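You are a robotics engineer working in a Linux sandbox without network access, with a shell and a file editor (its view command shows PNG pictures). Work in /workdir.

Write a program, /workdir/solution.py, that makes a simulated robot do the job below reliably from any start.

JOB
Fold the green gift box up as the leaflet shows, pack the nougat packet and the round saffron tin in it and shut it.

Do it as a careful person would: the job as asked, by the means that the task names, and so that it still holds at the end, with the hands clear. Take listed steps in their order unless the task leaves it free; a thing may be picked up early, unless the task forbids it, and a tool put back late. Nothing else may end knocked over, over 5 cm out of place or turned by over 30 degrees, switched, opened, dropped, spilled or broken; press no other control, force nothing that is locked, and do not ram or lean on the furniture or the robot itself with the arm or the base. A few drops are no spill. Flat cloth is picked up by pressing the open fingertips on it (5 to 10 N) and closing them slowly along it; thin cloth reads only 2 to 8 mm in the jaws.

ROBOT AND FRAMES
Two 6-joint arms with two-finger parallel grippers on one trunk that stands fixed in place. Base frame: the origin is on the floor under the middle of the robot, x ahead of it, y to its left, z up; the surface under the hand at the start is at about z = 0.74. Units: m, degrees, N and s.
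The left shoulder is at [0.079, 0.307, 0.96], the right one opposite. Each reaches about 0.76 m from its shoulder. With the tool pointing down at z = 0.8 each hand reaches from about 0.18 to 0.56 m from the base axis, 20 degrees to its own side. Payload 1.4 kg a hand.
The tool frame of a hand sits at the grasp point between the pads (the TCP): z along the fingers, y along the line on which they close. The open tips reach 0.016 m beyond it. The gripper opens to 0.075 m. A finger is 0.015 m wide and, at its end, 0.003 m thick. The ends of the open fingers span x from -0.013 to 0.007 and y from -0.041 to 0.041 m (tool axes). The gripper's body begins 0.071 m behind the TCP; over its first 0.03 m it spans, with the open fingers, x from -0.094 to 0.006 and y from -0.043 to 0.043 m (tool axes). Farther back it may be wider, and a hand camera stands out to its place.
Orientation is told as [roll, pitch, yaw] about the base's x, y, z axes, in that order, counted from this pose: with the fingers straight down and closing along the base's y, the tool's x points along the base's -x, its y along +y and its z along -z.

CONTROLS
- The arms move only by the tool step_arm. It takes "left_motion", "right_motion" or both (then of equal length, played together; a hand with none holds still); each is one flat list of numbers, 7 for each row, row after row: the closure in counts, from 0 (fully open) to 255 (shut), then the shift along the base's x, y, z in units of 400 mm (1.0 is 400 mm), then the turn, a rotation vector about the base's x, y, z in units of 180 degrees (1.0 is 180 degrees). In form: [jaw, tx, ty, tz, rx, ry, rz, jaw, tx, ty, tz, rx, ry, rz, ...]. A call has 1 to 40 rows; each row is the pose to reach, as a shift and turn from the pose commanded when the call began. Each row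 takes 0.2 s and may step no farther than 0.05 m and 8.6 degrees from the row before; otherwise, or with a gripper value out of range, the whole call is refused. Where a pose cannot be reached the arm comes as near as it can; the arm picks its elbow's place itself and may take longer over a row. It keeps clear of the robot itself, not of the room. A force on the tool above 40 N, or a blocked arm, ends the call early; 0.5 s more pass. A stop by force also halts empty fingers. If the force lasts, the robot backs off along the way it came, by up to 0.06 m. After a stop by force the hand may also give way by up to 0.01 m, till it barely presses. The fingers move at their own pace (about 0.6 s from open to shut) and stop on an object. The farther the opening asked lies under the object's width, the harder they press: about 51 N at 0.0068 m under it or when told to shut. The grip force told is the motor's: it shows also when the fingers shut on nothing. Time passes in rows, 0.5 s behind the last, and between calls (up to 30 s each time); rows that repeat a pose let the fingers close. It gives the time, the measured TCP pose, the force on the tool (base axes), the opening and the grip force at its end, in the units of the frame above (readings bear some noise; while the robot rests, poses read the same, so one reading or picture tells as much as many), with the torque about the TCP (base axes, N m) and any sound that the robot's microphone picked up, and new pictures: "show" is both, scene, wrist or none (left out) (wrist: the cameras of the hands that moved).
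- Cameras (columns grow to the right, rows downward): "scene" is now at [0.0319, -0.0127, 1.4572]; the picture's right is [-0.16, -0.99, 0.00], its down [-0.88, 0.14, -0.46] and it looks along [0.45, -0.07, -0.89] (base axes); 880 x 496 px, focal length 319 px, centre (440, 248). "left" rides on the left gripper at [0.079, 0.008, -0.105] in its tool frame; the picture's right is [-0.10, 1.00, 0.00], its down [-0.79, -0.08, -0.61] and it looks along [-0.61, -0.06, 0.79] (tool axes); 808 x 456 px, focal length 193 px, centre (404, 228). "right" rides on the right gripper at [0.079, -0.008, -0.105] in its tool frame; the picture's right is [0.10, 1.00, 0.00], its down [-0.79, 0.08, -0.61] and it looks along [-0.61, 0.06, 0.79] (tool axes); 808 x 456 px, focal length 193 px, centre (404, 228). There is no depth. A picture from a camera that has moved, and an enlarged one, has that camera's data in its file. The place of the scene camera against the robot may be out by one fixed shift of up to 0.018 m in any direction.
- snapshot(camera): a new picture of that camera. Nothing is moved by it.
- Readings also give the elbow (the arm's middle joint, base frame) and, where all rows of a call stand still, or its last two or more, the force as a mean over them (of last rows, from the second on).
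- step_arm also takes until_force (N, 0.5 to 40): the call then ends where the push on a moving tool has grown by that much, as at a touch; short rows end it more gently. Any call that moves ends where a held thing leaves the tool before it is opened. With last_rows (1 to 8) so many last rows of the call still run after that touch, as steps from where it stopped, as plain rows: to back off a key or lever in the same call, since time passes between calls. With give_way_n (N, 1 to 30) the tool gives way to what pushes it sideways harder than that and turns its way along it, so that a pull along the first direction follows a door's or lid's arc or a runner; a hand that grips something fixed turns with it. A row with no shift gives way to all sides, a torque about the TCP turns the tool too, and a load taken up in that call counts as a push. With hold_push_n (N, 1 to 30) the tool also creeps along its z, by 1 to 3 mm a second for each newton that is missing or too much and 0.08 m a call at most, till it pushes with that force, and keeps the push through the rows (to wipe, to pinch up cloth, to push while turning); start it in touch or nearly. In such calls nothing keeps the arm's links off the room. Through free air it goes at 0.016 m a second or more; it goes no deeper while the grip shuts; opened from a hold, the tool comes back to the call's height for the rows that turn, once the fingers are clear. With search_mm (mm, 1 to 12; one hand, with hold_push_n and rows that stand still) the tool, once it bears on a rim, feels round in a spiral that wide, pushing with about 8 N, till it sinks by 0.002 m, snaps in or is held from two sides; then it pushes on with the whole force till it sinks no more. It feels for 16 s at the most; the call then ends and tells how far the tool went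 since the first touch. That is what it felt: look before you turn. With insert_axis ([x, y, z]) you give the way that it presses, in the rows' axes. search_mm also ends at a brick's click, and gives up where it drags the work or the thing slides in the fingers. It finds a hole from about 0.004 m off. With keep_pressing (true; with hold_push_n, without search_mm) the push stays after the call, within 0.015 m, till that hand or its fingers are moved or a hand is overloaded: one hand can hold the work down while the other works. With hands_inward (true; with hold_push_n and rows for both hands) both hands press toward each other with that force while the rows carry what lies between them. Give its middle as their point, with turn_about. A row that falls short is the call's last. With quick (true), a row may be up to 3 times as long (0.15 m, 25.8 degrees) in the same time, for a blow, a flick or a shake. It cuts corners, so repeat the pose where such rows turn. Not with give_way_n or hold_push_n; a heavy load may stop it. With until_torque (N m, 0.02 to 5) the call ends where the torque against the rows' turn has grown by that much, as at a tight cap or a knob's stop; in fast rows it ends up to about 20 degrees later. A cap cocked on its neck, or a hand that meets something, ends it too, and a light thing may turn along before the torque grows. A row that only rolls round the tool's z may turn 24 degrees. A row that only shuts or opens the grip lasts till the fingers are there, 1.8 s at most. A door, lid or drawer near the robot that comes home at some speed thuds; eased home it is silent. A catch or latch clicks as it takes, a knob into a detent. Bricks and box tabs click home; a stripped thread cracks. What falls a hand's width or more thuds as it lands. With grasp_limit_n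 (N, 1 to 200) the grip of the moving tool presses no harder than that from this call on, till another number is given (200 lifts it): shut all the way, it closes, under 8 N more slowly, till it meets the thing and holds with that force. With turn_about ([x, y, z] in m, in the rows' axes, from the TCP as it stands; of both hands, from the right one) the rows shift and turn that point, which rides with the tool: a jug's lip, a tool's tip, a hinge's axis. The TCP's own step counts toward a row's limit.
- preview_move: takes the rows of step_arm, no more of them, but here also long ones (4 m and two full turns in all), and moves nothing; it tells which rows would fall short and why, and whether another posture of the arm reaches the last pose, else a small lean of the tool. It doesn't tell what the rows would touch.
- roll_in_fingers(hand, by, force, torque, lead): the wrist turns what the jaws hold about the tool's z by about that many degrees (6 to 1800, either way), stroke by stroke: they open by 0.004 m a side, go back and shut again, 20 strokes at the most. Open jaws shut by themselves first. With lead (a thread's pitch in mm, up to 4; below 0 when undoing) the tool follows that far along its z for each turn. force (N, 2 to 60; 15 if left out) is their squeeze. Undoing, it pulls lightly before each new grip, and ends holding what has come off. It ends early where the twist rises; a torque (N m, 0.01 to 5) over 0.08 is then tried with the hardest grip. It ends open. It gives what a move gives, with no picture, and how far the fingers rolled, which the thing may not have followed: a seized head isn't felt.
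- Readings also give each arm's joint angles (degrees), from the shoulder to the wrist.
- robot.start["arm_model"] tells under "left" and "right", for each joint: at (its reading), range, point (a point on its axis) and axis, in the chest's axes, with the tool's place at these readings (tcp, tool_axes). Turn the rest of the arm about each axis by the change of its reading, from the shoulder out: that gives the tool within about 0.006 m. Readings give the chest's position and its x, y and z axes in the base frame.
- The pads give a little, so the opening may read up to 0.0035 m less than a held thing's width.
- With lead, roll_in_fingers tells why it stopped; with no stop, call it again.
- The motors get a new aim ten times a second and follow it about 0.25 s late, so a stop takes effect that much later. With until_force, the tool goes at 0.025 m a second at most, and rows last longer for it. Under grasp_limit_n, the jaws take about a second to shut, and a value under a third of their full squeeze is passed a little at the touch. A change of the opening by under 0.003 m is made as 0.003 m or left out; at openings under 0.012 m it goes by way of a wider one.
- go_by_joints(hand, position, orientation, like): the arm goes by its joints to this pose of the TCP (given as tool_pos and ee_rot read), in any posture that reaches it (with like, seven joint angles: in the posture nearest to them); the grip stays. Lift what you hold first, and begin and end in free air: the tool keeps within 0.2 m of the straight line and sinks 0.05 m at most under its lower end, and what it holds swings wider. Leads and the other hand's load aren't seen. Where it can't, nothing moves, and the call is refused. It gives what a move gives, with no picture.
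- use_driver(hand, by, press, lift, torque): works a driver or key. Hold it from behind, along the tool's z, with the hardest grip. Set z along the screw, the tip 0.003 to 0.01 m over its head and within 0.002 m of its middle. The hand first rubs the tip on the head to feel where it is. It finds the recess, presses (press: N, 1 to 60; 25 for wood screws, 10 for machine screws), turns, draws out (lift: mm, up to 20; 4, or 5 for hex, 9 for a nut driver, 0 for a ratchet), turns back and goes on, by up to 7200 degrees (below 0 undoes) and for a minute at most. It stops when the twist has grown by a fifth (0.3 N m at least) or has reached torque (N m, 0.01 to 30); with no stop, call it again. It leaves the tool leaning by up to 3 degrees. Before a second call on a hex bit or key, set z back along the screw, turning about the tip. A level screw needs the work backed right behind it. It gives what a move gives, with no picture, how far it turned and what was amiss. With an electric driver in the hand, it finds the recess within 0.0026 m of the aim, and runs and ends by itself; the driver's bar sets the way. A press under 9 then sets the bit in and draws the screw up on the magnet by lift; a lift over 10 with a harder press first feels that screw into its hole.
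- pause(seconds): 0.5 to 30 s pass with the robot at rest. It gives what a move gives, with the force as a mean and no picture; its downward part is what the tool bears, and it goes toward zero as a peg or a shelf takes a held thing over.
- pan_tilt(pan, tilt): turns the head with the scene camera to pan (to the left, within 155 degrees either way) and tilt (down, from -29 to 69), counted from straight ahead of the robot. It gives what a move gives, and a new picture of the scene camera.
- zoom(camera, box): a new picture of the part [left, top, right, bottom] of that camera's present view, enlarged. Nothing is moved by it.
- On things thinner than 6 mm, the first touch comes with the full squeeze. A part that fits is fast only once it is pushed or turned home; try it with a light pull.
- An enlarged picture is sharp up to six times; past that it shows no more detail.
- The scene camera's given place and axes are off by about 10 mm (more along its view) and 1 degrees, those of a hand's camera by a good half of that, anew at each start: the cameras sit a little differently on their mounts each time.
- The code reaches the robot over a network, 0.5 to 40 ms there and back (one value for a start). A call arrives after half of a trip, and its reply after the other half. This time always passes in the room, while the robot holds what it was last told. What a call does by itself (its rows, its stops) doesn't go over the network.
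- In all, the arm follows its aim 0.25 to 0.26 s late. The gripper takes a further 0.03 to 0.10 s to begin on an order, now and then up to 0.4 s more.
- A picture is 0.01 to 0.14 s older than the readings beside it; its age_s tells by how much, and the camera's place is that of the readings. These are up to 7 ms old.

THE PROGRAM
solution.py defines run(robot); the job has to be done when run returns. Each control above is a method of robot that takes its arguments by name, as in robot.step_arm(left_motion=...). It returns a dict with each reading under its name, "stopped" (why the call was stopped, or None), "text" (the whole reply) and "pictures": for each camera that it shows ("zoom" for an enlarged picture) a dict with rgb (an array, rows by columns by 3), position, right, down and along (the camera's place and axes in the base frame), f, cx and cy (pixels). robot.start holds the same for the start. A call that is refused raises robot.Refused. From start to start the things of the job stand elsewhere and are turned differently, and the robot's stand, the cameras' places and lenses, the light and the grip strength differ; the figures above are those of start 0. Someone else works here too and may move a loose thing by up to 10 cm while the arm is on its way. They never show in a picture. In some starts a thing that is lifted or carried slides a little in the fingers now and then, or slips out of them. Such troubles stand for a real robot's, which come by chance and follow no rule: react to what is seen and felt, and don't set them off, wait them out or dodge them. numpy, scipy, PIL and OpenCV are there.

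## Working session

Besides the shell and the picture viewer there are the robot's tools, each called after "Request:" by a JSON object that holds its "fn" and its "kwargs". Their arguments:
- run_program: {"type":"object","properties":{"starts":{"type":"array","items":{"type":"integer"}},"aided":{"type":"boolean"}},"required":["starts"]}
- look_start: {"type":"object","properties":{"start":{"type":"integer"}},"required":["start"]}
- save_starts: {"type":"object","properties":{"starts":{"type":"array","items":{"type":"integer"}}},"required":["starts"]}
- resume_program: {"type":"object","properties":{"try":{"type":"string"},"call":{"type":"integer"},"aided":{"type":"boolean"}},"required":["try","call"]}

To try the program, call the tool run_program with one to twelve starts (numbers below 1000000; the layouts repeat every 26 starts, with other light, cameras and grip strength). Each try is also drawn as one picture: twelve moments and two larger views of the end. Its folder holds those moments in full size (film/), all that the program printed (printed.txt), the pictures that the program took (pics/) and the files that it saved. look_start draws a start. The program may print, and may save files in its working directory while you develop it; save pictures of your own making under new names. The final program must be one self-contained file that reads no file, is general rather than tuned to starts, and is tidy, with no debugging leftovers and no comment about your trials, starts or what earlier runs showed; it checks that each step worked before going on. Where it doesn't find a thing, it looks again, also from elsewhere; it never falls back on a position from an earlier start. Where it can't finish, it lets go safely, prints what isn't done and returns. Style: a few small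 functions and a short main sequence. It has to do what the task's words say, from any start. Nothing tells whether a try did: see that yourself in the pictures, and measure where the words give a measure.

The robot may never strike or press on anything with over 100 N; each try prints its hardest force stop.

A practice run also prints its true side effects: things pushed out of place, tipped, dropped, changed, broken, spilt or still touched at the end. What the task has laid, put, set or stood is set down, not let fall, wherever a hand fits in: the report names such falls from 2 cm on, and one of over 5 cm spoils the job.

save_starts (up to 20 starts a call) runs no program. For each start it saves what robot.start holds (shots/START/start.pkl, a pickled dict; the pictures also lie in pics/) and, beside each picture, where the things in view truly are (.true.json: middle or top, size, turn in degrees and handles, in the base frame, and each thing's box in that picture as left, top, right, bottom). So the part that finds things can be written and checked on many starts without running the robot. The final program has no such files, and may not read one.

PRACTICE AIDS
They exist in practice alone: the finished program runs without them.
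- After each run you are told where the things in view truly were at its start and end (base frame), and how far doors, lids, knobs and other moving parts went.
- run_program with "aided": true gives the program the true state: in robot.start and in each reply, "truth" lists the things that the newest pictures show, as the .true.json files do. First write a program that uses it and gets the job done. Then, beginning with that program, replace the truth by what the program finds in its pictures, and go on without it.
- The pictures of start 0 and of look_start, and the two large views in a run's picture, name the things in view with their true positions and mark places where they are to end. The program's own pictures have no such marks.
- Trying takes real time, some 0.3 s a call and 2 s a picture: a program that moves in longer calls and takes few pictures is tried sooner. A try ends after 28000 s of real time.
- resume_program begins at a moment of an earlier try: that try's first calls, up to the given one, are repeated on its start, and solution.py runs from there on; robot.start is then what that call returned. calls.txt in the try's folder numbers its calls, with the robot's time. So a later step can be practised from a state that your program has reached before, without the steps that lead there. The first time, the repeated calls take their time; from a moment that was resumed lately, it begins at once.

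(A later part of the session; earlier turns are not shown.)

View /workdir/pics/a.png

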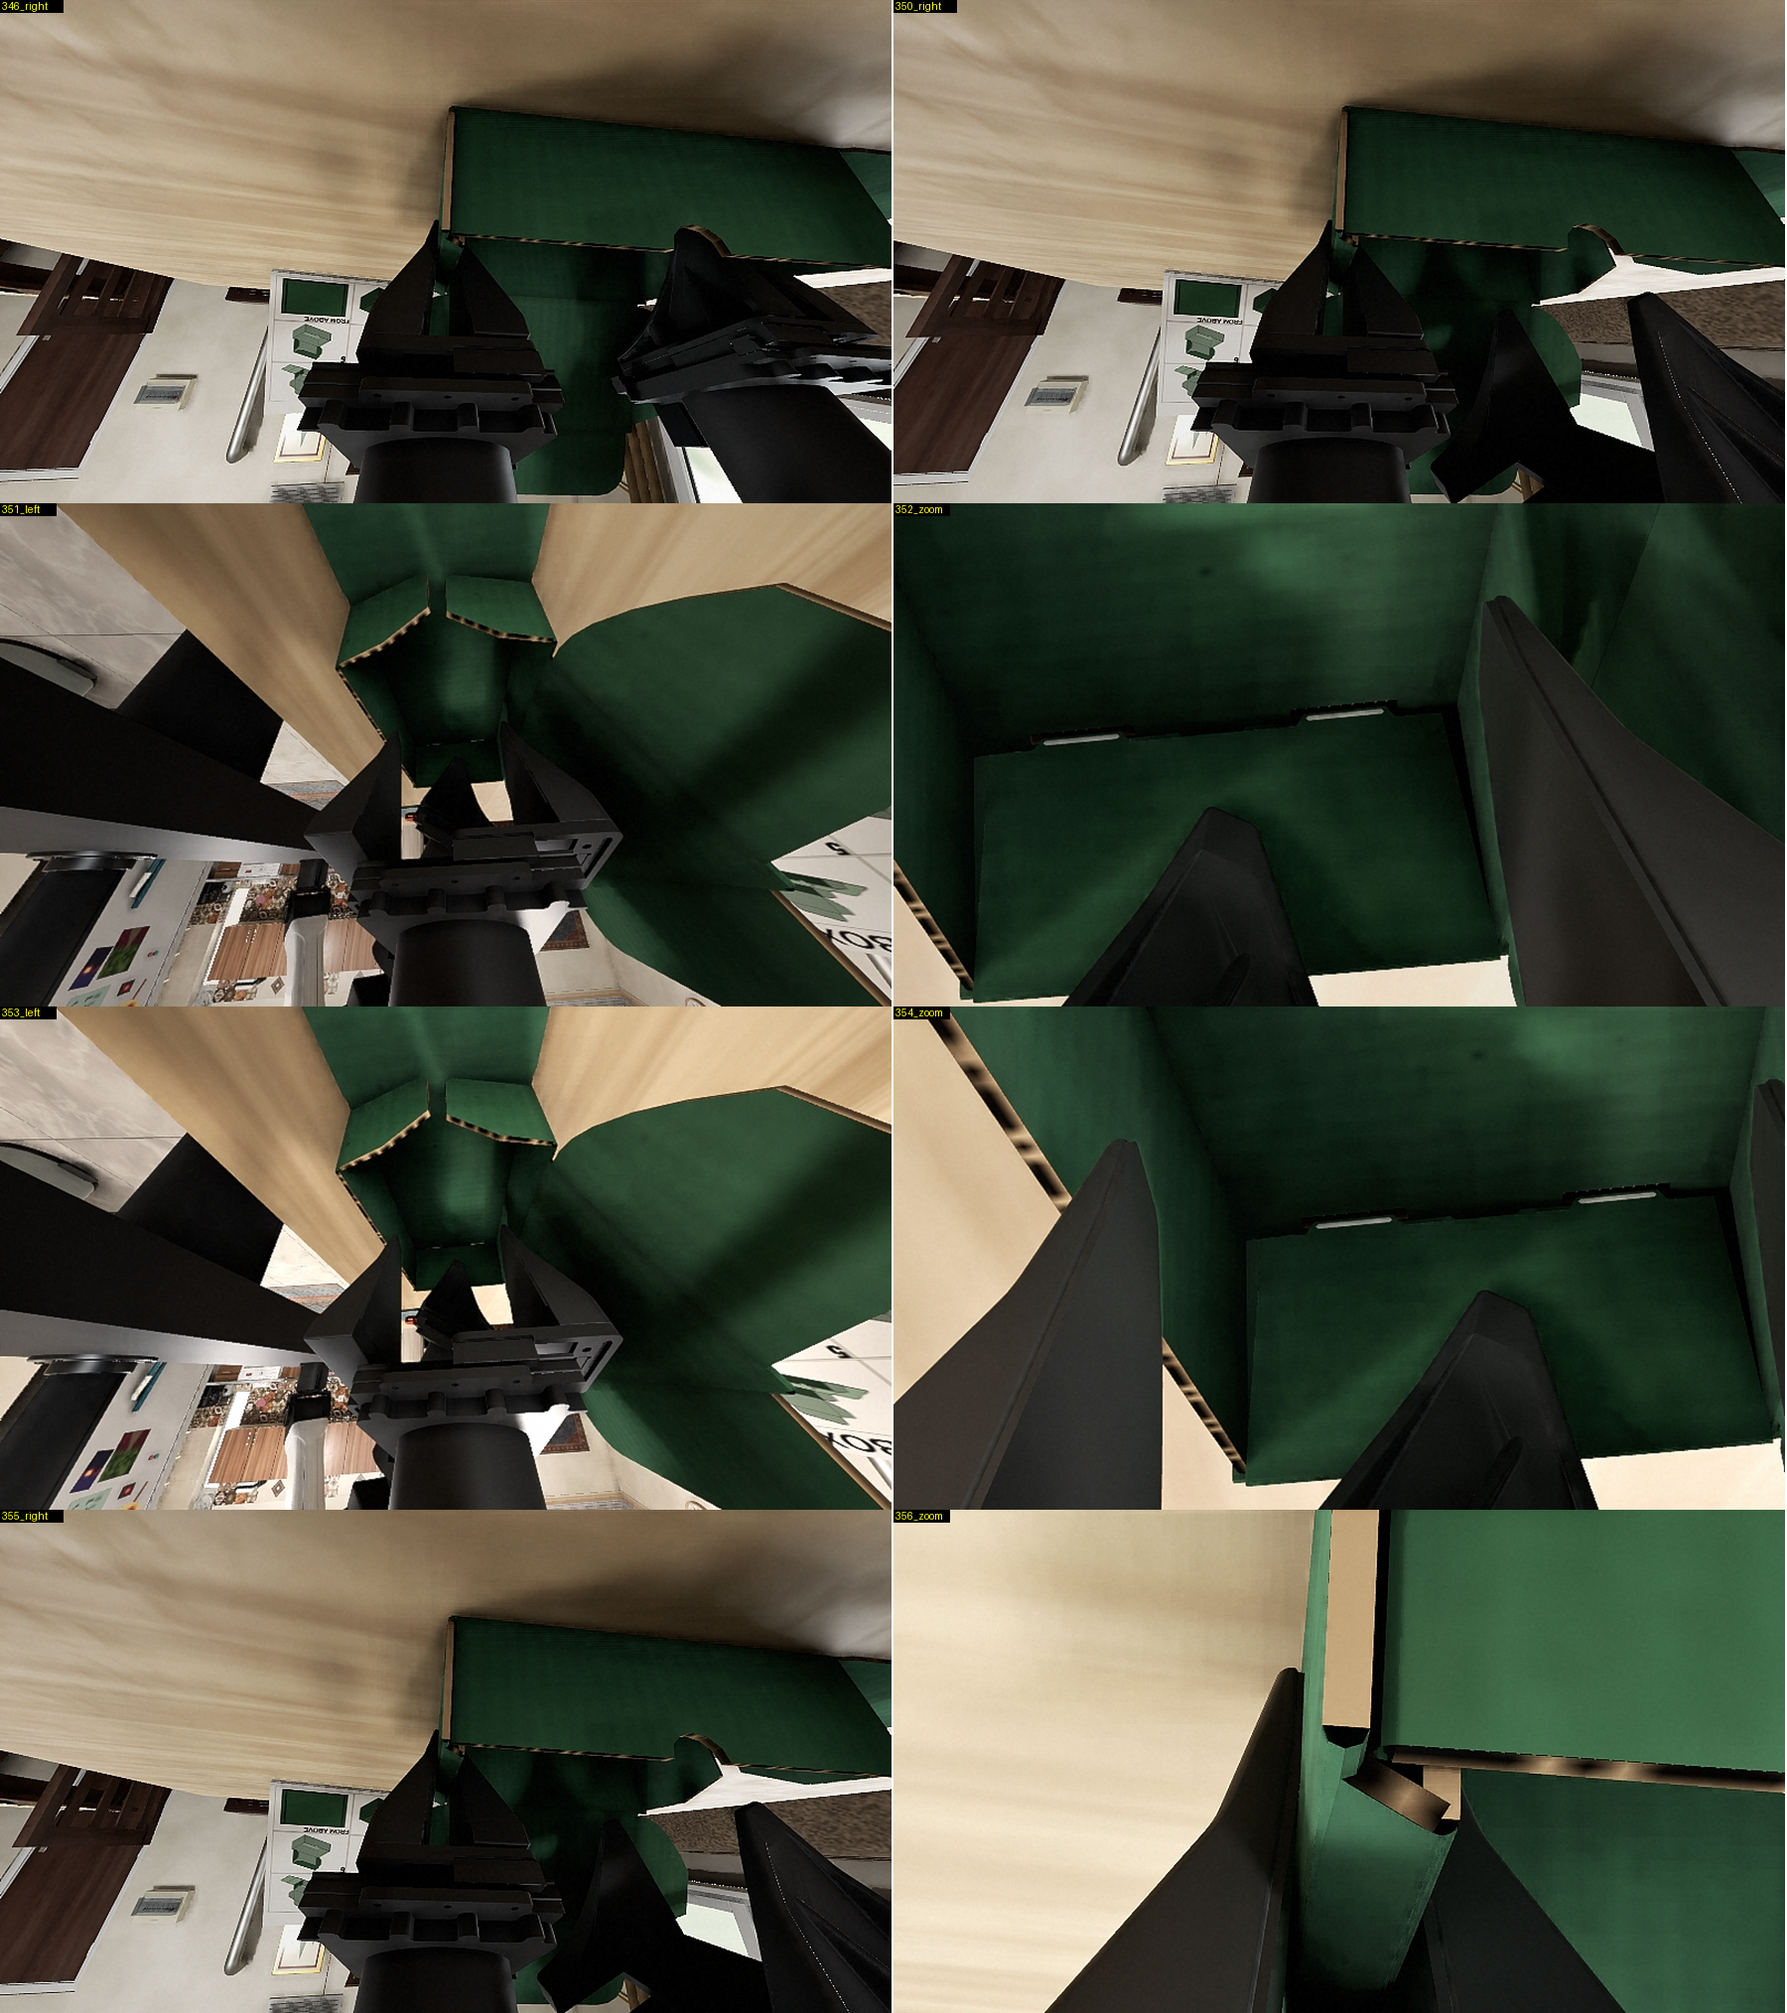

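```bash
cd /workdir; ls; ls runs | tail -5; cat src/a_arm.py
```

```text
__pycache__
b.sh
dev
pics
runs
shots
solution.py
src
start0
v.sh
071_start0
072_start0
073_start0
074_start0
075_start0
import re

import cv2
import numpy as np
from scipy.ndimage import map_coordinates
from scipy.optimize import least_squares

# Lengths are in mm. The box frame has its origin under the middle of the box's floor, x toward
# the lid, y to the left and z up. Hand poses are written for the left hand and mirrored for the right.
LEFT, RIGHT = 1, -1
NAME = {LEFT: 'left', RIGHT: 'right'}
STIFFNESS = np.array([80, 80, 80, 10, 10, 10]) * 1000.0
EASY_POSTURE = np.radians([0, 30, 80, 30, 90, 0])
# Spheres (x, y, z, radius) that wrap the hand, in tool axes.
HAND_SPHERES = np.array([[0, 30, 0, 15], [0, -30, 0, 15], [-75, 28, -72, 25], [-75, -28, -72, 25], [-20, 28, -72, 25],
                         [-20, -28, -72, 25], [-44, 0, -135, 42], [30, 0, -130, 25], [95, 0, -115, 36]])


class Failed(Exception):
    """A step did not work."""


def turn(vector):
    return cv2.Rodrigues(np.asarray(vector, float))[0]


def turn_vector(matrix):
    return cv2.Rodrigues(matrix)[0].ravel()


def rx(deg): return turn([np.radians(deg), 0, 0])
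def ry(deg): return turn([0, np.radians(deg), 0])
def rz(deg): return turn([0, 0, np.radians(deg)])
def sin(deg): return np.sin(np.radians(deg))
def cos(deg): return np.cos(np.radians(deg))


def aim(lean=0, pitch=0, yaw=0):
    """Tool axes: the hand leans outward and toward the robot; at yaw 90 the jaws close along x."""
    return rx(-lean) @ ry(-pitch) @ rz(-yaw) @ np.diag([-1.0, 1, -1])


class Pose:
    """A fingertip's place, the tool's axes, the opening, which tip (1, -1, 0 for midway) and the force to exert."""

    def __init__(self, p, axes, gap=0, tip=0, force=(0, 0, 0), grip=False):
        self.p, self.axes, self.gap, self.tip = np.array(p, float), axes, gap, tip
        self.force, self.grip = np.array(force, float), grip

    def but(self, by=0, **changes):
        return Pose(**{**vars(self), 'p': self.p + by, **changes})

    def back(self, distance):
        return self.but(by=-distance * self.axes[:, 2], force=(0, 0, 0))

    def turned(self, matrix, about):
        return self.but(p=about + matrix @ (self.p - about), axes=matrix @ self.axes)

    def toward(self, other, t):
        def mix(a, b): return a + t * (b - a)
        axes = turn(t * turn_vector(other.axes @ self.axes.T)) @ self.axes
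        return Pose(mix(self.p, other.p), axes, mix(self.gap, other.gap), mix(self.tip, other.tip),
                    mix(self.force, other.force), other.grip)

    def rows_to(self, other, step):
        angle = np.degrees(np.linalg.norm(turn_vector(other.axes @ self.axes.T)))
        return max(np.linalg.norm(other.p - self.p) / step, angle / min(6, step / 2 + 1),
                   np.linalg.norm(other.force - self.force) / 2.5, abs(other.gap - self.gap) / 15)

    def offset(self):
        return np.array([1.5, self.tip * (self.gap / 2 + 1), 16])

    def jaw(self):
        return 255 if self.grip else int(round(255 * (1 - np.clip(self.gap, 0, 75) / 75)))


class Arm:
    """Kinematics of one arm, and the joint angles that it was last sent to."""

    def __init__(self, start, side):
        model, used = start['arm_model'][NAME[side]], [0, 1, 3, 4, 5, 6]
        chest = np.array(start['chest position'])
        self.side, self.name = side, NAME[side]
        self.at, self.limits = np.radians(model['at'])[used], np.radians(model['range'])[used]
        self.points = (np.array(model['point'])[used] + chest) * 1000
        self.axes = np.array([a / np.linalg.norm(a) for a in np.array(model['axis'])[used]])
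        self.tcp, self.tool = (np.array(model['tcp']) + chest) * 1000, turn(turn_vector(np.array(model['tool_axes']).T))
        self.error = np.zeros(6)
        self.sent, self.wanted, self.lead, self.pose = self.read(start), self.read(start), np.zeros(6), None
        self.target = np.r_[self.sent, 0]

    def read(self, reply):
        return np.radians(np.delete(reply[self.name + '_joint angles'], 2))

    def forward(self, q):
        """TCP, tool axes, Jacobian and a point on each joint's axis."""
        rot, shift, axes, points = np.eye(3), np.zeros(3), [], []
        for axis, point, angle in zip(self.axes, self.points, q - self.at):
            axes.append(rot @ axis)
            points.append(rot @ point + shift)
            rot = rot @ turn(axis * angle)
            shift = points[-1] - rot @ point
        tcp, axes, points = rot @ self.tcp + shift, np.array(axes), np.array(points)
        return tcp, rot @ self.tool, np.vstack([np.cross(axes, tcp - points).T, axes.T]), points

    def inverse(self, tcp, axes, q):
        """Joint readings that truly put the tool there, or None."""
        weight = np.array([1, 1, 1, 200, 200, 200])
        for q in (q, EASY_POSTURE):
            for _ in range(40):
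                p, rot, jac, _ = self.forward(q + self.error)
                miss, jac = np.r_[tcp - p, turn_vector(axes @ rot.T)] * weight, jac * weight[:, None]
                if np.linalg.norm(miss) < 0.05:
                    return q
                step = np.linalg.solve(jac.T @ jac + 30 * np.eye(6), jac.T @ miss)
                q = np.clip(q + step * min(1, 0.4 / np.abs(step).max()), *self.limits.T)
        return None

    def lag(self, q):
        """How far each joint trails its command; the shoulder's friction grows with the arm's reach."""
        joints = self.forward(q)[3]
        elbow, wrist = (joints[[2, 4]] - joints[1])[:, :2] @ (joints[4] - joints[1])[:2] / np.linalg.norm((joints[4] - joints[1])[:2])
        return np.radians([0.3, 0.35 + abs(0.00105 * elbow + 0.00175 * wrist), 0.75, 0.8, 0.88, 0.75])

    def rows_to(self, q):
        (p0, r0), (p1, r1) = self.forward(self.sent)[:2], self.forward(q)[:2]
        return int(max(np.linalg.norm(p1 - p0) / 45, np.linalg.norm(turn_vector(r1 @ r0.T)) / np.radians(7.8))) + 1

    def spheres(self, q):
        tcp, rot, _, j = self.forward(q)
        links = [j[4], j[3], (2 * j[3] + j[2]) / 3, (j[3] + 2 * j[2]) / 3, j[2]]
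        return np.vstack([tcp + HAND_SPHERES[:, :3] @ rot.T, links]), np.r_[HAND_SPHERES[:, 3], 50, 59, 50, 50, 60]


class Rig:
    """Moves both arms through poses given in the box frame, allowing for their soft, sticky joints."""

    def __init__(self, robot):
        self.robot, self.reply = robot, robot.start
        self.arms = {side: Arm(robot.start, side) for side in NAME}
        self.origin, self.yaw = np.array([0, 0, 740.0]), 0.0

    def frame(self, side):
        return rz(self.yaw) @ np.diag([1.0, side, 1])

    def tool(self, side, pose):
        frame = self.frame(side)
        return self.origin + frame @ (pose.p - pose.axes @ pose.offset()), frame @ pose.axes @ np.diag([1.0, side, 1])

    def pose_of(self, side, q, like):
        tcp, rot = self.arms[side].forward(q + self.arms[side].error)[:2]
        axes = self.frame(side).T @ rot @ np.diag([1.0, side, 1])
        return like.but(p=self.frame(side).T @ (tcp - self.origin) + axes @ like.offset(), axes=axes)

    def tip(self, side):
        """Where the fingertip is by the readings."""
        arm = self.arms[side]
        return self.pose_of(side, arm.read(self.reply), arm.pose).p

    def at(self, side):
        return self.arms[side].pose

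    def set_box(self, origin, yaw):
        self.origin, self.yaw = np.array(origin, float), yaw
        for side, arm in self.arms.items():
            arm.pose = arm.pose and self.pose_of(side, arm.wanted, arm.pose)

    def solve(self, side, pose, q):
        q = self.arms[side].inverse(*self.tool(side, pose), q)
        if q is None:
            raise Failed('the %s hand cannot reach %s' % (NAME[side], pose.p.round()))
        return q

    def plan(self, paths, step, swing):
        """Joint angles and poses, row by row, for hands that keep in step; with swing, the first pose is reached by the joints."""
        rows = {side: [(self.arms[side].wanted, self.at(side))] for side in paths}
        for index, goals in enumerate(zip(*paths.values())):
            legs = [(side, goal, *rows[side][-1]) for side, goal in zip(paths, goals)]
            if swing and index == 0:
                changes = [self.solve(side, goal, q) - q for side, goal, q, _ in legs]
                count = int(np.degrees(np.abs(changes).max()) / 4) + 1
                for (side, goal, q, _), change in zip(legs, changes):
                    rows[side] += [(q + change * (i + 1) / count, goal) for i in range(count)]
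                continue
            count = int(max(last.rows_to(goal, step) for _, goal, _, last in legs)) + 1
            for side, goal, q, last in legs:
                for i in range(count):
                    between = last.toward(goal, (i + 1) / count)
                    q = self.solve(side, between, q)
                    rows[side].append((q, between))
        return {side: plan[1:] for side, plan in rows.items()}

    def targets(self, side, rows):
        """Joint targets that lead the wanted ones by the friction's lag and by the force to exert."""
        arm, out = self.arms[side], []
        for q, pose in rows:
            arm.lead = np.clip(arm.lead + (q - arm.wanted) / np.radians(0.15), -1, 1)
            arm.wanted, arm.pose = q, pose
            push = arm.forward(q + arm.error)[2][:3].T @ self.frame(side) @ pose.force / STIFFNESS
            target = np.clip(q + arm.lag(q) * arm.lead + push, arm.limits[:, 0] + 0.005, arm.limits[:, 1] - 0.005)
            arm.target = np.r_[target, pose.jaw()]
            out.append(arm.target)
        return out

    def send(self, targets, options):
        """One call with the first of the targets (rows of {side: joints and jaw}); gives those that remain."""
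        starts = {side: self.arms[side].forward(self.arms[side].sent)[:2] for side in targets[0]}
        motions, done = {side: [] for side in starts}, [0]
        while done[-1] < len(targets) and len(done) <= 40:
            row = targets[done[-1]]
            parts = max(self.arms[side].rows_to(target[:6]) for side, target in row.items())
            for side, target in row.items():
                arm, (p0, r0) = self.arms[side], starts[side]
                arm.sent = arm.sent + (target[:6] - arm.sent) / parts
                p, r = arm.forward(arm.sent)[:2]
                motions[side] += [target[6], *((p - p0) / 400), *(turn_vector(r @ r0.T) / np.pi)]
            done.append(done[-1] + (parts == 1))
        self.reply = self.robot.step_arm(**{NAME[s] + '_motion': [float(v) for v in m] for s, m in motions.items()}, **options)
        stopped = self.reply['stopped'] or ''.join(line for line in self.reply['text'].split('\n') if 'out of reach' in line)
        if 'left the tool' in stopped:
            for arm in self.arms.values():
                arm.sent = arm.read(self.reply)
            still = {side: arm.target for side, arm in self.arms.items()}
            return [{**still, **row} for row in targets[done[int(re.search(r'row (\d+)', stopped).group(1)) - 1]:]]
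        if stopped:
            for side in NAME:
                self.restart(side)
            raise Failed('a move ended early: ' + stopped)
        return targets[done[-1]:]

    def move(self, paths, step=12, swing=False, hold=1, **options):
        """Run one hand or both ({side: pose or poses}) along straight lines, step mm a row."""
        plans = self.plan({side: p if isinstance(p, list) else [p] for side, p in paths.items()}, step, swing)
        targets = [dict(zip(plans, row)) for row in zip(*[self.targets(side, plan) for side, plan in plans.items()])]
        targets += targets[-1:] * hold
        while targets:
            targets = self.send(targets, options)

    def restart(self, side):
        """Command the arm to where it is, so that later moves count from a known pose."""
        arm, now = self.arms[side], self.reply
        arm.sent, arm.wanted, arm.lead = arm.read(now), arm.read(now), np.zeros(6)
        arm.pose = self.pose_of(side, arm.wanted, arm.pose.but(force=(0, 0, 0)))
        self.reply = self.robot.go_by_joints(hand=arm.name, position=now[arm.name + '_tool_pos'],
                                             orientation=now[arm.name + '_ee_rot'], like=now[arm.name + '_joint angles'])

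    def width(self, side):
        return self.reply[NAME[side] + '_grip_width'] * 1000

    def room(self, paths):
        """Least slack (mm or degrees) along the paths: to joint limits, the trunk and the other arm."""
        slack, spheres = [], {s: [a.spheres(a.wanted)] for s, a in self.arms.items()}
        for side, poses in paths.items():
            arm, q, spheres[side] = self.arms[side], EASY_POSTURE, []
            for pose in poses:
                q = arm.inverse(*self.tool(side, pose), q)
                if q is None:
                    return -99
                slack.append(3 * np.degrees(np.abs(arm.limits - q[:, None]).min()))
                centres, radii = arm.spheres(q)
                spheres[side].append((centres, radii))
                slack.append((np.linalg.norm(np.maximum(centres[:, [0, 2]] - [160, 875], 0), axis=1) - radii).min())
        slack += [(np.linalg.norm(a[:, None] - b, axis=2) - ra[:, None] - rb).min()
                  for a, ra in spheres[LEFT] for b, rb in spheres[RIGHT]]
        return min(slack)

    def choose(self, paths_for, choices, enough=20):
        """The first of the choices whose paths leave enough room, else the roomiest."""
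        rooms = []
        for choice in choices:
            rooms.append(self.room(paths_for(choice)))
            if rooms[-1] >= enough:
                break
        return choices[int(np.argmax(rooms))]
```

```bash
cd /workdir; cat src/b_card.py dev/h.py dev/s1.py
```

```text
# The left half of the flat blank. Each panel: parent, a point on its crease, the turn that folds it, outline.
PANELS = {
    'floor': (None, None, None, [(-56.5, 0), (-56.5, 93), (56.5, 93), (56.5, 0)]),
    'front': ('floor', (-56.5, 0), ry, [(-105.5, 0), (-106.5, 4.5), (-110, 9), (-116, 11), (-116, 91.5), (-56.5, 91.5), (-56.5, 0)]),
    'back': ('floor', (56.5, 0), lambda a: ry(-a), [(56.5, 0), (56.5, 91.5), (116, 91.5), (116, 0)]),
    'lid': ('back', (116, 0), lambda a: ry(-a), [(116, 0), (116, 83.5), (226.5, 83.5), (226.5, 0)]),
    'tuck': ('lid', (226.5, 0), lambda a: ry(-a), [(226.5, 0), (226.5, 78), (259, 78), (267, 76.4), (274, 71.5), (279, 64.5), (280.5, 56.5), (280.5, 0)]),
    'front ear': ('front', (0, 90), rx, [(-114.5, 90), (-112, 118), (-99, 144), (-62, 144), (-58.8, 141), (-58.8, 90)]),
    'back ear': ('back', (0, 90), rx, [(58.8, 90), (58.8, 141), (62, 144), (99, 144), (112, 118), (114.5, 90)]),
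    'outer': ('floor', (0, 93), rx, [(-58, 93), (-58.3, 152), (58.3, 152), (58, 93)]),
    'top': ('outer', (0, 152), rx, [(-58.3, 152), (-54.5, 159), (54.5, 159), (58.3, 152)]),
    'inner': ('top', (0, 159), rx, [(-54.3, 159), (-51, 218.5), (51, 218.5), (54.3, 159)]),
    'wing': ('lid', (0, 82), rx, [(119, 82), (121.8, 93.6), (128.7, 105), (138.7, 115.3), (151.5, 124.7), (166, 133.1), (203.3, 133.1), (220.3, 82)]),
}


def placed(panel, angles):
    """The turn and shift that take a panel from the flat blank to its place, with its creases at these angles."""
    parent, crease, fold, _ = PANELS[panel]
    if parent is None:
        return np.eye(3), np.zeros(3)
    (rot, shift), own, crease = placed(parent, angles), fold(angles.get(panel, 0)), np.array([*crease, 1.5])
    return rot @ own, shift + rot @ (crease - own @ crease)


def on(panel, angles, x, y, z=1.5):
    rot, shift = placed(panel, angles)
    return shift + rot @ [x, y, z]


def finger_points():
    """Points on the edges of the shut fingers, in tool axes from between their tips."""
    d = np.arange(0, 69, 1.5)
    wide = np.interp(d, [0, 10, 30, 45, 55, 68], [-5.5, -14.5, -36.5, -51.5, -65.5, -95])
    thick = np.interp(d, [0, 25, 68], [2, 7, 28])
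    return np.vstack([np.c_[5.5 + t * (wide - 5.5), sign * (thick + t * (2.5 - thick)), -d]
                      for t in np.linspace(0, 1, 9) for sign in (1, -1)])


FINGER = finger_points()


def behind(panel, angles, x, y, axes, face=-1):
    """Shut fingers with their tips at (x, y) of a panel, just touching its outer (-1) or inner (1) face."""
    rot, shift = placed(panel, angles)
    points = FINGER @ axes.T @ rot + [x, y, 0]
    outline = np.float32(PANELS[panel][3])
    over = [cv2.pointPolygonTest(outline, (float(p[0]), abs(float(p[1]))), False) >= 0 for p in points]
    depth = 1.5 + (-face * points[over, 2]).max()
    return Pose(shift + rot @ [x, y, 1.5 + face * depth], axes)


# ---- development harness
import pickle, os
np.set_printoptions(precision=1, suppress=True, linewidth=200)
OFF0 = {LEFT: np.radians([-0.89, -0.25, 1.09, -1.1, -1.9, 0.1]), RIGHT: np.radians([0.34, 0.62, -0.27, 0.86, 2.76, 0.69])}
class Count:
    def __init__(s, r): s.r = r; s.n = 0; s.start = r.start; s.Refused = getattr(r, 'Refused', KeyError)
    def __getattr__(s, k):
        def f(**a):
            s.n += 1; r = getattr(s.r, k)(**a)
            ex = [l for l in r['text'].split('\n') if not l.startswith(('clock', 'left_', 'right_', 'chest', 'head', 'left joints', 'right joints'))]
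            if ex and k in ('step_arm', 'pause'): print('  !%d' % s.n, str(ex)[:200])
            return r
        return f
TRUE = {}; DEC = 0
def T(A, cam='scene', sync=False, tag='', show=()):
    if cam == 'scene':
        c = A.cam0; q = (A.origin / 1000 + [0.02, 0, 0.04] - c['position']) @ np.array([c['right'], c['down'], c['along']]).T
        u = np.array([c['cx'], c['cy']]) + c['f'] * q[:2] / q[2]
        r = A.robot.zoom(camera='scene', box=[int(u[0] - 120), int(u[1] - 67), int(u[0] + 120), int(u[1] + 67)])
    else: r = A.robot.snapshot(camera=NAME[cam])
    o = []
    for t in r.get('truth') or []:
        TRUE[t['name']] = t
        if t['name'] == 'green gift box':
            o.append('box %s %.1f tilt %s' % ((np.array(t['centre']) * 1000 - A.origin).round(0), t['yaw'] + 90 - A.yaw, t['tilt']))
            if sync: A.set_box([t['centre'][0] * 1000, t['centre'][1] * 1000, 740], t['yaw'] + 90)
        elif 'now' in t and abs(t['now']) > 1.5: o.append(''.join(x[0] for x in t['name'].split()[3:]).upper() + '=%.*f' % (DEC, t['now']))
    o += ['%s@%s' % (n, (rz(-A.yaw) @ (np.array(t['centre']) * 1000 - A.origin)).round(0)) for t in r.get('truth') or [] for n in show if t['name'] == 'green gift box ' + n]
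    print('T%d' % A.robot.n, tag, ' '.join(sorted(o)), '|', *['%s%s w%.0f' % (NAME[s][0], (A.tip(s) - A.at(s).p).round(0), A.width(s)) for s in NAME if A.at(s)])
def pack(o):
    if type(o).__name__ in ('Arm', 'Pose', 'Eye', 'Card'): return ('@', type(o).__name__, pack(vars(o)))
    if isinstance(o, dict): return {k: pack(v) for k, v in o.items()}
    return o
def unpack(o):
    if isinstance(o, tuple) and len(o) == 3 and isinstance(o[0], str) and o[0] == '@':
        x = object.__new__(globals()[o[1]]); vars(x).update(unpack(o[2])); return x
    if isinstance(o, dict): return {k: unpack(v) for k, v in o.items()}
    return o
def stages(robot, todo, resume=None):
    fake = type(robot).__name__ == 'Fake'
    if resume:
        d = unpack(pickle.load(open('/workdir/runs/%s/%s.pkl' % resume, 'rb')))
        A = object.__new__(Rig); A.robot = Count(robot); A.reply = robot.start; A.robot.n = d.pop('n'); vars(A).update(d)
        for a in A.arms.values():
            if not hasattr(a, 'target'): a.target = np.r_[a.sent, a.pose.jaw()]
        if fake and robot.BOX[0] != 345: A.origin = np.array(robot.BOX)
    else:
        A = Rig(Count(robot)); A.cam0 = {k: v for k, v in robot.start['pictures']['scene'].items() if k != 'rgb'}
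        for s in NAME: A.arms[s].error = OFF0[s]
        A.origin = np.array(robot.BOX if fake else [345, 50, 740.])
    for f in todo:
        try: f(A)
        except Failed as e:
            if fake: raise
            import traceback; print('FAILED', e, [(f.name, f.lineno) for f in traceback.extract_tb(e.__traceback__)][1:-1]); return
        pickle.dump(pack({**{k: v for k, v in vars(A).items() if k not in ('robot', 'reply')}, 'n': A.robot.n}), open(f.__name__ + '.pkl', 'wb')); print('==', f.__name__, 'ends at call', A.robot.n)
CARD = {LEFT: {}, RIGHT: {}}
def card(s=0, **k):
    for side in ([s] if s else NAME): CARD[side].update({n.replace('_', ' '): v for n, v in k.items()})

PARK = Pose([-30, 230, 190], aim(15, 10, 20))
FRONT_CREASE = np.array([-56.5, 0, 1.5])
END = {'front': -1, 'back': 1}
def park(A, *sides): A.move({s: PARK.but(gap=A.at(s).gap if A.at(s) else 0) for s in sides}, swing=True)
def press(A, side, pose, force=16):
    A.move({side: [pose.but(by=[0, 0, 45]), pose.but(by=[0, 0, 12]), pose.but(by=[0, 0, -2]), pose.but(force=[0, 0, -force])]}, swing=True)
def lift(A, side, by=45):
    A.move({side: [A.at(side).but(force=(0, 0, 0)), A.at(side).but(by=[0, 0, by], force=(0, 0, 0))]}, hold=0)

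def slide_to(A, x, y, pose):
    goal = np.array([x, y, 740])
    for _ in range(3):
        d = rz(-A.yaw) @ (goal - A.origin)
        if np.linalg.norm(d) < 9 and abs(A.yaw) < 4: break
        press(A, LEFT, pose, 5)
        u = d / np.linalg.norm(d)
        A.move({LEFT: [A.at(LEFT).but(force=4 * u + [0, 0, -5]), A.at(LEFT).turned(rz(-1.2 * A.yaw), np.zeros(3)).but(by=1.2 * d + 3 * u, force=4 * u + [0, 0, -5])]}, step=10)
        lift(A, LEFT, 70); A.set_box(goal, 0)
        T(A, sync=True)

def slide(A):
    park(A, LEFT, RIGHT)
    slide_to(A, 385, max(A.origin[1], 130), Pose([0, 0, 3], aim(0, 10), 70))

def get_under(A, s, x, y, pitch, last_pitch, F=6, lean=7):
    tip = Pose([x, y + 8, 5 * sin(pitch)], aim(lean, pitch), 70, 1)
    edge = tip.but(by=[0, -7, 0])
    A.move({s: [tip.but(by=[0, 0, 30]), tip.but(by=[0, 0, 8])]}, swing=True, hold=0)
    A.move({s: [tip.but(by=[0, 0, -3]), tip.but(force=[0, 0, -2.5]), edge.but(force=[0, -2.5, -1.5]), edge.but(force=[0, -F, -2])]}, step=4)
    up = edge.but(by=[0, -3, 20], force=[0, -F, 0])
    flat = up.but(axes=aim(60, pitch), gap=40, force=[0, -F, -1])
    A.move({s: [edge.but(force=[0, -F, -1]), up]}, step=6, hold=0); T(A, s, tag='up')
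    A.move({s: [flat, flat.but(by=[0, -8, -6], force=(0, 0, 0)), flat.but(by=[0, -10, -6], axes=aim(55, last_pitch), force=(0, 0, 0))]}, step=6, hold=0); T(A, s, sync=True)

def ear_grip(wall, angle, ear, slant, **more):
    angles = {wall: angle, wall + ' ear': ear}
    return Pose(on(wall + ' ear', angles, END[wall] * 87, 123), placed(wall, angles)[0] @ aim(90 - ear, -END[wall] * slant), 3, grip=True).but(**more)

def wall_grip(angle, **more):
    return Pose([-56.5, 45, 33], aim(28, 0, 90), 3, grip=True).turned(ry(angle - 90), FRONT_CREASE).but(**more)

def wing_grip(angle, lid=0, **more):
    wing = np.interp(angle + lid, [0, 21, 50, 70, 90, 110, 130, 170], [35, 25, 18, 8, 0, -8, -15, -22])
    angles = {'back': angle, 'lid': lid, 'wing': wing}
    return Pose(on('wing', angles, 184, 112), placed('lid', angles)[0] @ aim(90 - wing, -3), 3, grip=True).but(**more)

def pinch(A, s, force=30):
    A.move({s: A.at(s).but(grip=True, gap=3)}, hold=5, grasp_limit_n=force)
    if A.width(s) < 1: raise Failed('nothing gripped')

def let_go(A, s, gap=24, back=60):
    A.move({s: A.at(s).but(grip=False, gap=gap, force=(0, 0, 0))}, hold=3)
    A.move({s: A.at(s).back(back)}, hold=0)

def raise_by_ear(A, s, wall, ear, slant, pitch):
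    for attempt in range(4):
        get_under(A, s, 82 * END[wall], 144, pitch, -END[wall] * slant)
        A.move({s: [A.at(s).but(p=[86 * END[wall], 124, 20]), ear_grip(wall, 0, ear, slant, gap=14, grip=False)]}, step=6)
        try: pinch(A, s); break
        except Failed: let_go(A, s, 30, 40)
    else: raise Failed('no ear')
    T(A, s)
    A.move({s: [ear_grip(wall, a, ear, slant) for a in range(6, 49, 6)]}); T(A, s)

def backear(A, s=RIGHT):
    press(A, -s, Pose([-30, 40, 3], aim(0, 33, 90)), 20); T(A, sync=True)
    raise_by_ear(A, s, 'back', 42, 0, 8)
    A.move({s: [ear_grip('back', a, 42, 0) for a in range(42, 20, -6)]})
    let_go(A, s, 30, 50); T(A, s, sync=True)

def back_push(angle, force):
    return Pose(on('back', {'back': angle}, 106, 25, -0.5), aim(15, -20, 90), force=ry(-np.interp(angle, [130, 160], [155, 172])) @ [0, 0, force])

def back(A, s=RIGHT):
    take = wing_grip(21, grip=False, gap=60)
    A.move({s: [take.back(50), take]}, swing=True); pinch(A, s, 200)
    A.move({s: [wing_grip(a, (a - 20) / 5, force=ry(-a) @ [0, 0, a / 60]) for a in range(25, 101, 5)]}); T(A, s)
    at = A.at(-s).but(force=(0, 0, 0))
    A.move({-s: [at, at.but(by=[0, 0, 12]), at.but(by=[-10, 20, 30]), at.but(by=[-10, 130, 40]), Pose([-30, 220, 70], aim(12, 20, 90)), Pose([50, 200, 80], aim(15, -10, 90))]}, hold=0)
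    A.move({s: [wing_grip(a, 14, force=[0, 0, -3.5]) for a in range(107, 133, 5)]}, hold=0)
    A.move({-s: back_push(125, 0).but(by=[0, 0, 35])}); T(A, s)
    A.move({-s: [back_push(a, f) for a, f in ((130, 0), (138, 5), (145, 10), (150, 16), (152, 20), (154, 20), (156, 20))],
            s: [wing_grip(a, l, force=[0, 0, f]) for a, l, f in ((132, 14, -3), (138, 8, -2), (144, 0, 0), (148, -15, 0), (150, -35, 0), (150, -58, 0), (153, -25, 0))]}, step=6); T(A, s)
    let_go(A, s, 60, 25)
    A.move({s: Pose([10, 190, 120], aim(65, 0, 0), 60)}, swing=True, hold=0)
    A.move({-s: back_push(160, 24)}, hold=15); T(A, s)
    A.move({-s: [back_push(a, f) for a, f in ((150, 12), (140, 6), (125, 3), (110, 0), (95, 0))] + [Pose([108, 30, 66], aim(20, -6, 90))]}, step=6, hold=0); T(A, s)
    A.move({-s: Pose([110, 200, 80], aim(15, 0, 90))}, hold=0); T(A, s); card(back=95, lid=-18, back_ear=-44)
    park(A, LEFT, RIGHT); T(A, sync=True)

FRONT_HOLD = Pose([55, 35, 3], aim(35, 0, 90), 70)
def front_edge(angle):
    r, lean, pitch, along, lifting = keyed(angle, [(0, 60, 15, 15, 7, 0), (20, 59, 18, 24, 6, 0.8), (40, 58, 25, 26, 4, 1.2), (60, 48, 33, 22, 1, 2), (100, 44, 35, 0, 0, 3)])
    return Pose(on('front', {'front': angle}, -56.5 - r, 35, 1 if angle < 45 else -2), aim(lean, pitch, 90), 50, -1, ry(angle) @ [along, 0, lifting])

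def front_push(angle):
    pitch = np.interp(angle, [50, 90, 125, 170], [28, 8, -4, 0])
    spot = behind('front', {'front': angle}, -103, 35, aim(38, pitch, 90))
    force = np.interp(angle, [50, 90, 135, 147, 160], [0, 2.5, 6, 14, 22])
    return spot.but(force=ry(angle + np.interp(angle, [120, 150], [0, 10])) @ [0, 0, force])

def front_hold(A, s=RIGHT):
    slide_to(A, 415, A.origin[1], Pose([0, 0, 3], aim(0, 10), 70))
    press(A, -s, FRONT_HOLD, 20); T(A, sync=True)

def front(A, s=RIGHT):
    edge = front_edge(0).but(force=(0, 0, 0)); tip = edge.but(by=[-7, 0, 0])
    A.move({s: [tip.but(by=[0, 0, 30]), tip.but(by=[0, 0, 8])]}, swing=True, hold=0)
    A.move({s: [tip.but(by=[0, 0, -3]), tip.but(force=[0, 0, -2.5]), edge.but(force=[2.5, 0, -1.5]), edge.but(force=[7, 0, -2])]}, step=4); T(A, s)
    A.move({s: [edge.but(force=[7, 0, -1])] + [front_edge(a) for a in (5, 10, 15, 20)]}, step=6); T(A, s)
    A.move({s: [front_edge(a) for a in (30, 40)]}, step=6); T(A, s)
    A.move({s: [front_edge(a) for a in (50, 60, 70, 80, 90, 100)]}, step=6); T(A, s)
    A.move({s: [front_edge(a).but(force=(0, 0, 0)) for a in (85, 70, 55)]}, hold=0)
    A.move({s: A.at(s).back(45)}, hold=0); T(A, s); card(front=52)

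def crease(A, s=RIGHT):
    start = front_push(50).but(by=[-14, 0, 0], force=(0, 0, 0))
    A.move({s: [start.but(by=[-12, 15, 35]), start]})
    A.move({s: [front_push(a) for a in range(55, 136, 10)]}, step=7); T(A, s)
    A.move({s: [front_push(a) for a in (141, 147, 153, 160)]}, step=7, hold=10); T(A, s); print(A.reply['right_ft_force'])
    A.move({s: [front_push(a).but(force=front_push(a).force * max(0, a - 95) / 120) for a in range(150, 84, -13)] + [front_push(85).but(by=[-12, 0, 0], force=(0, 0, 0))]}, step=6); T(A, s)
    A.move({s: A.at(s).back(70)}); lift(A, -s, 70); card(front=95, front_ear=-43); park(A, LEFT, RIGHT); T(A, sync=True)
```

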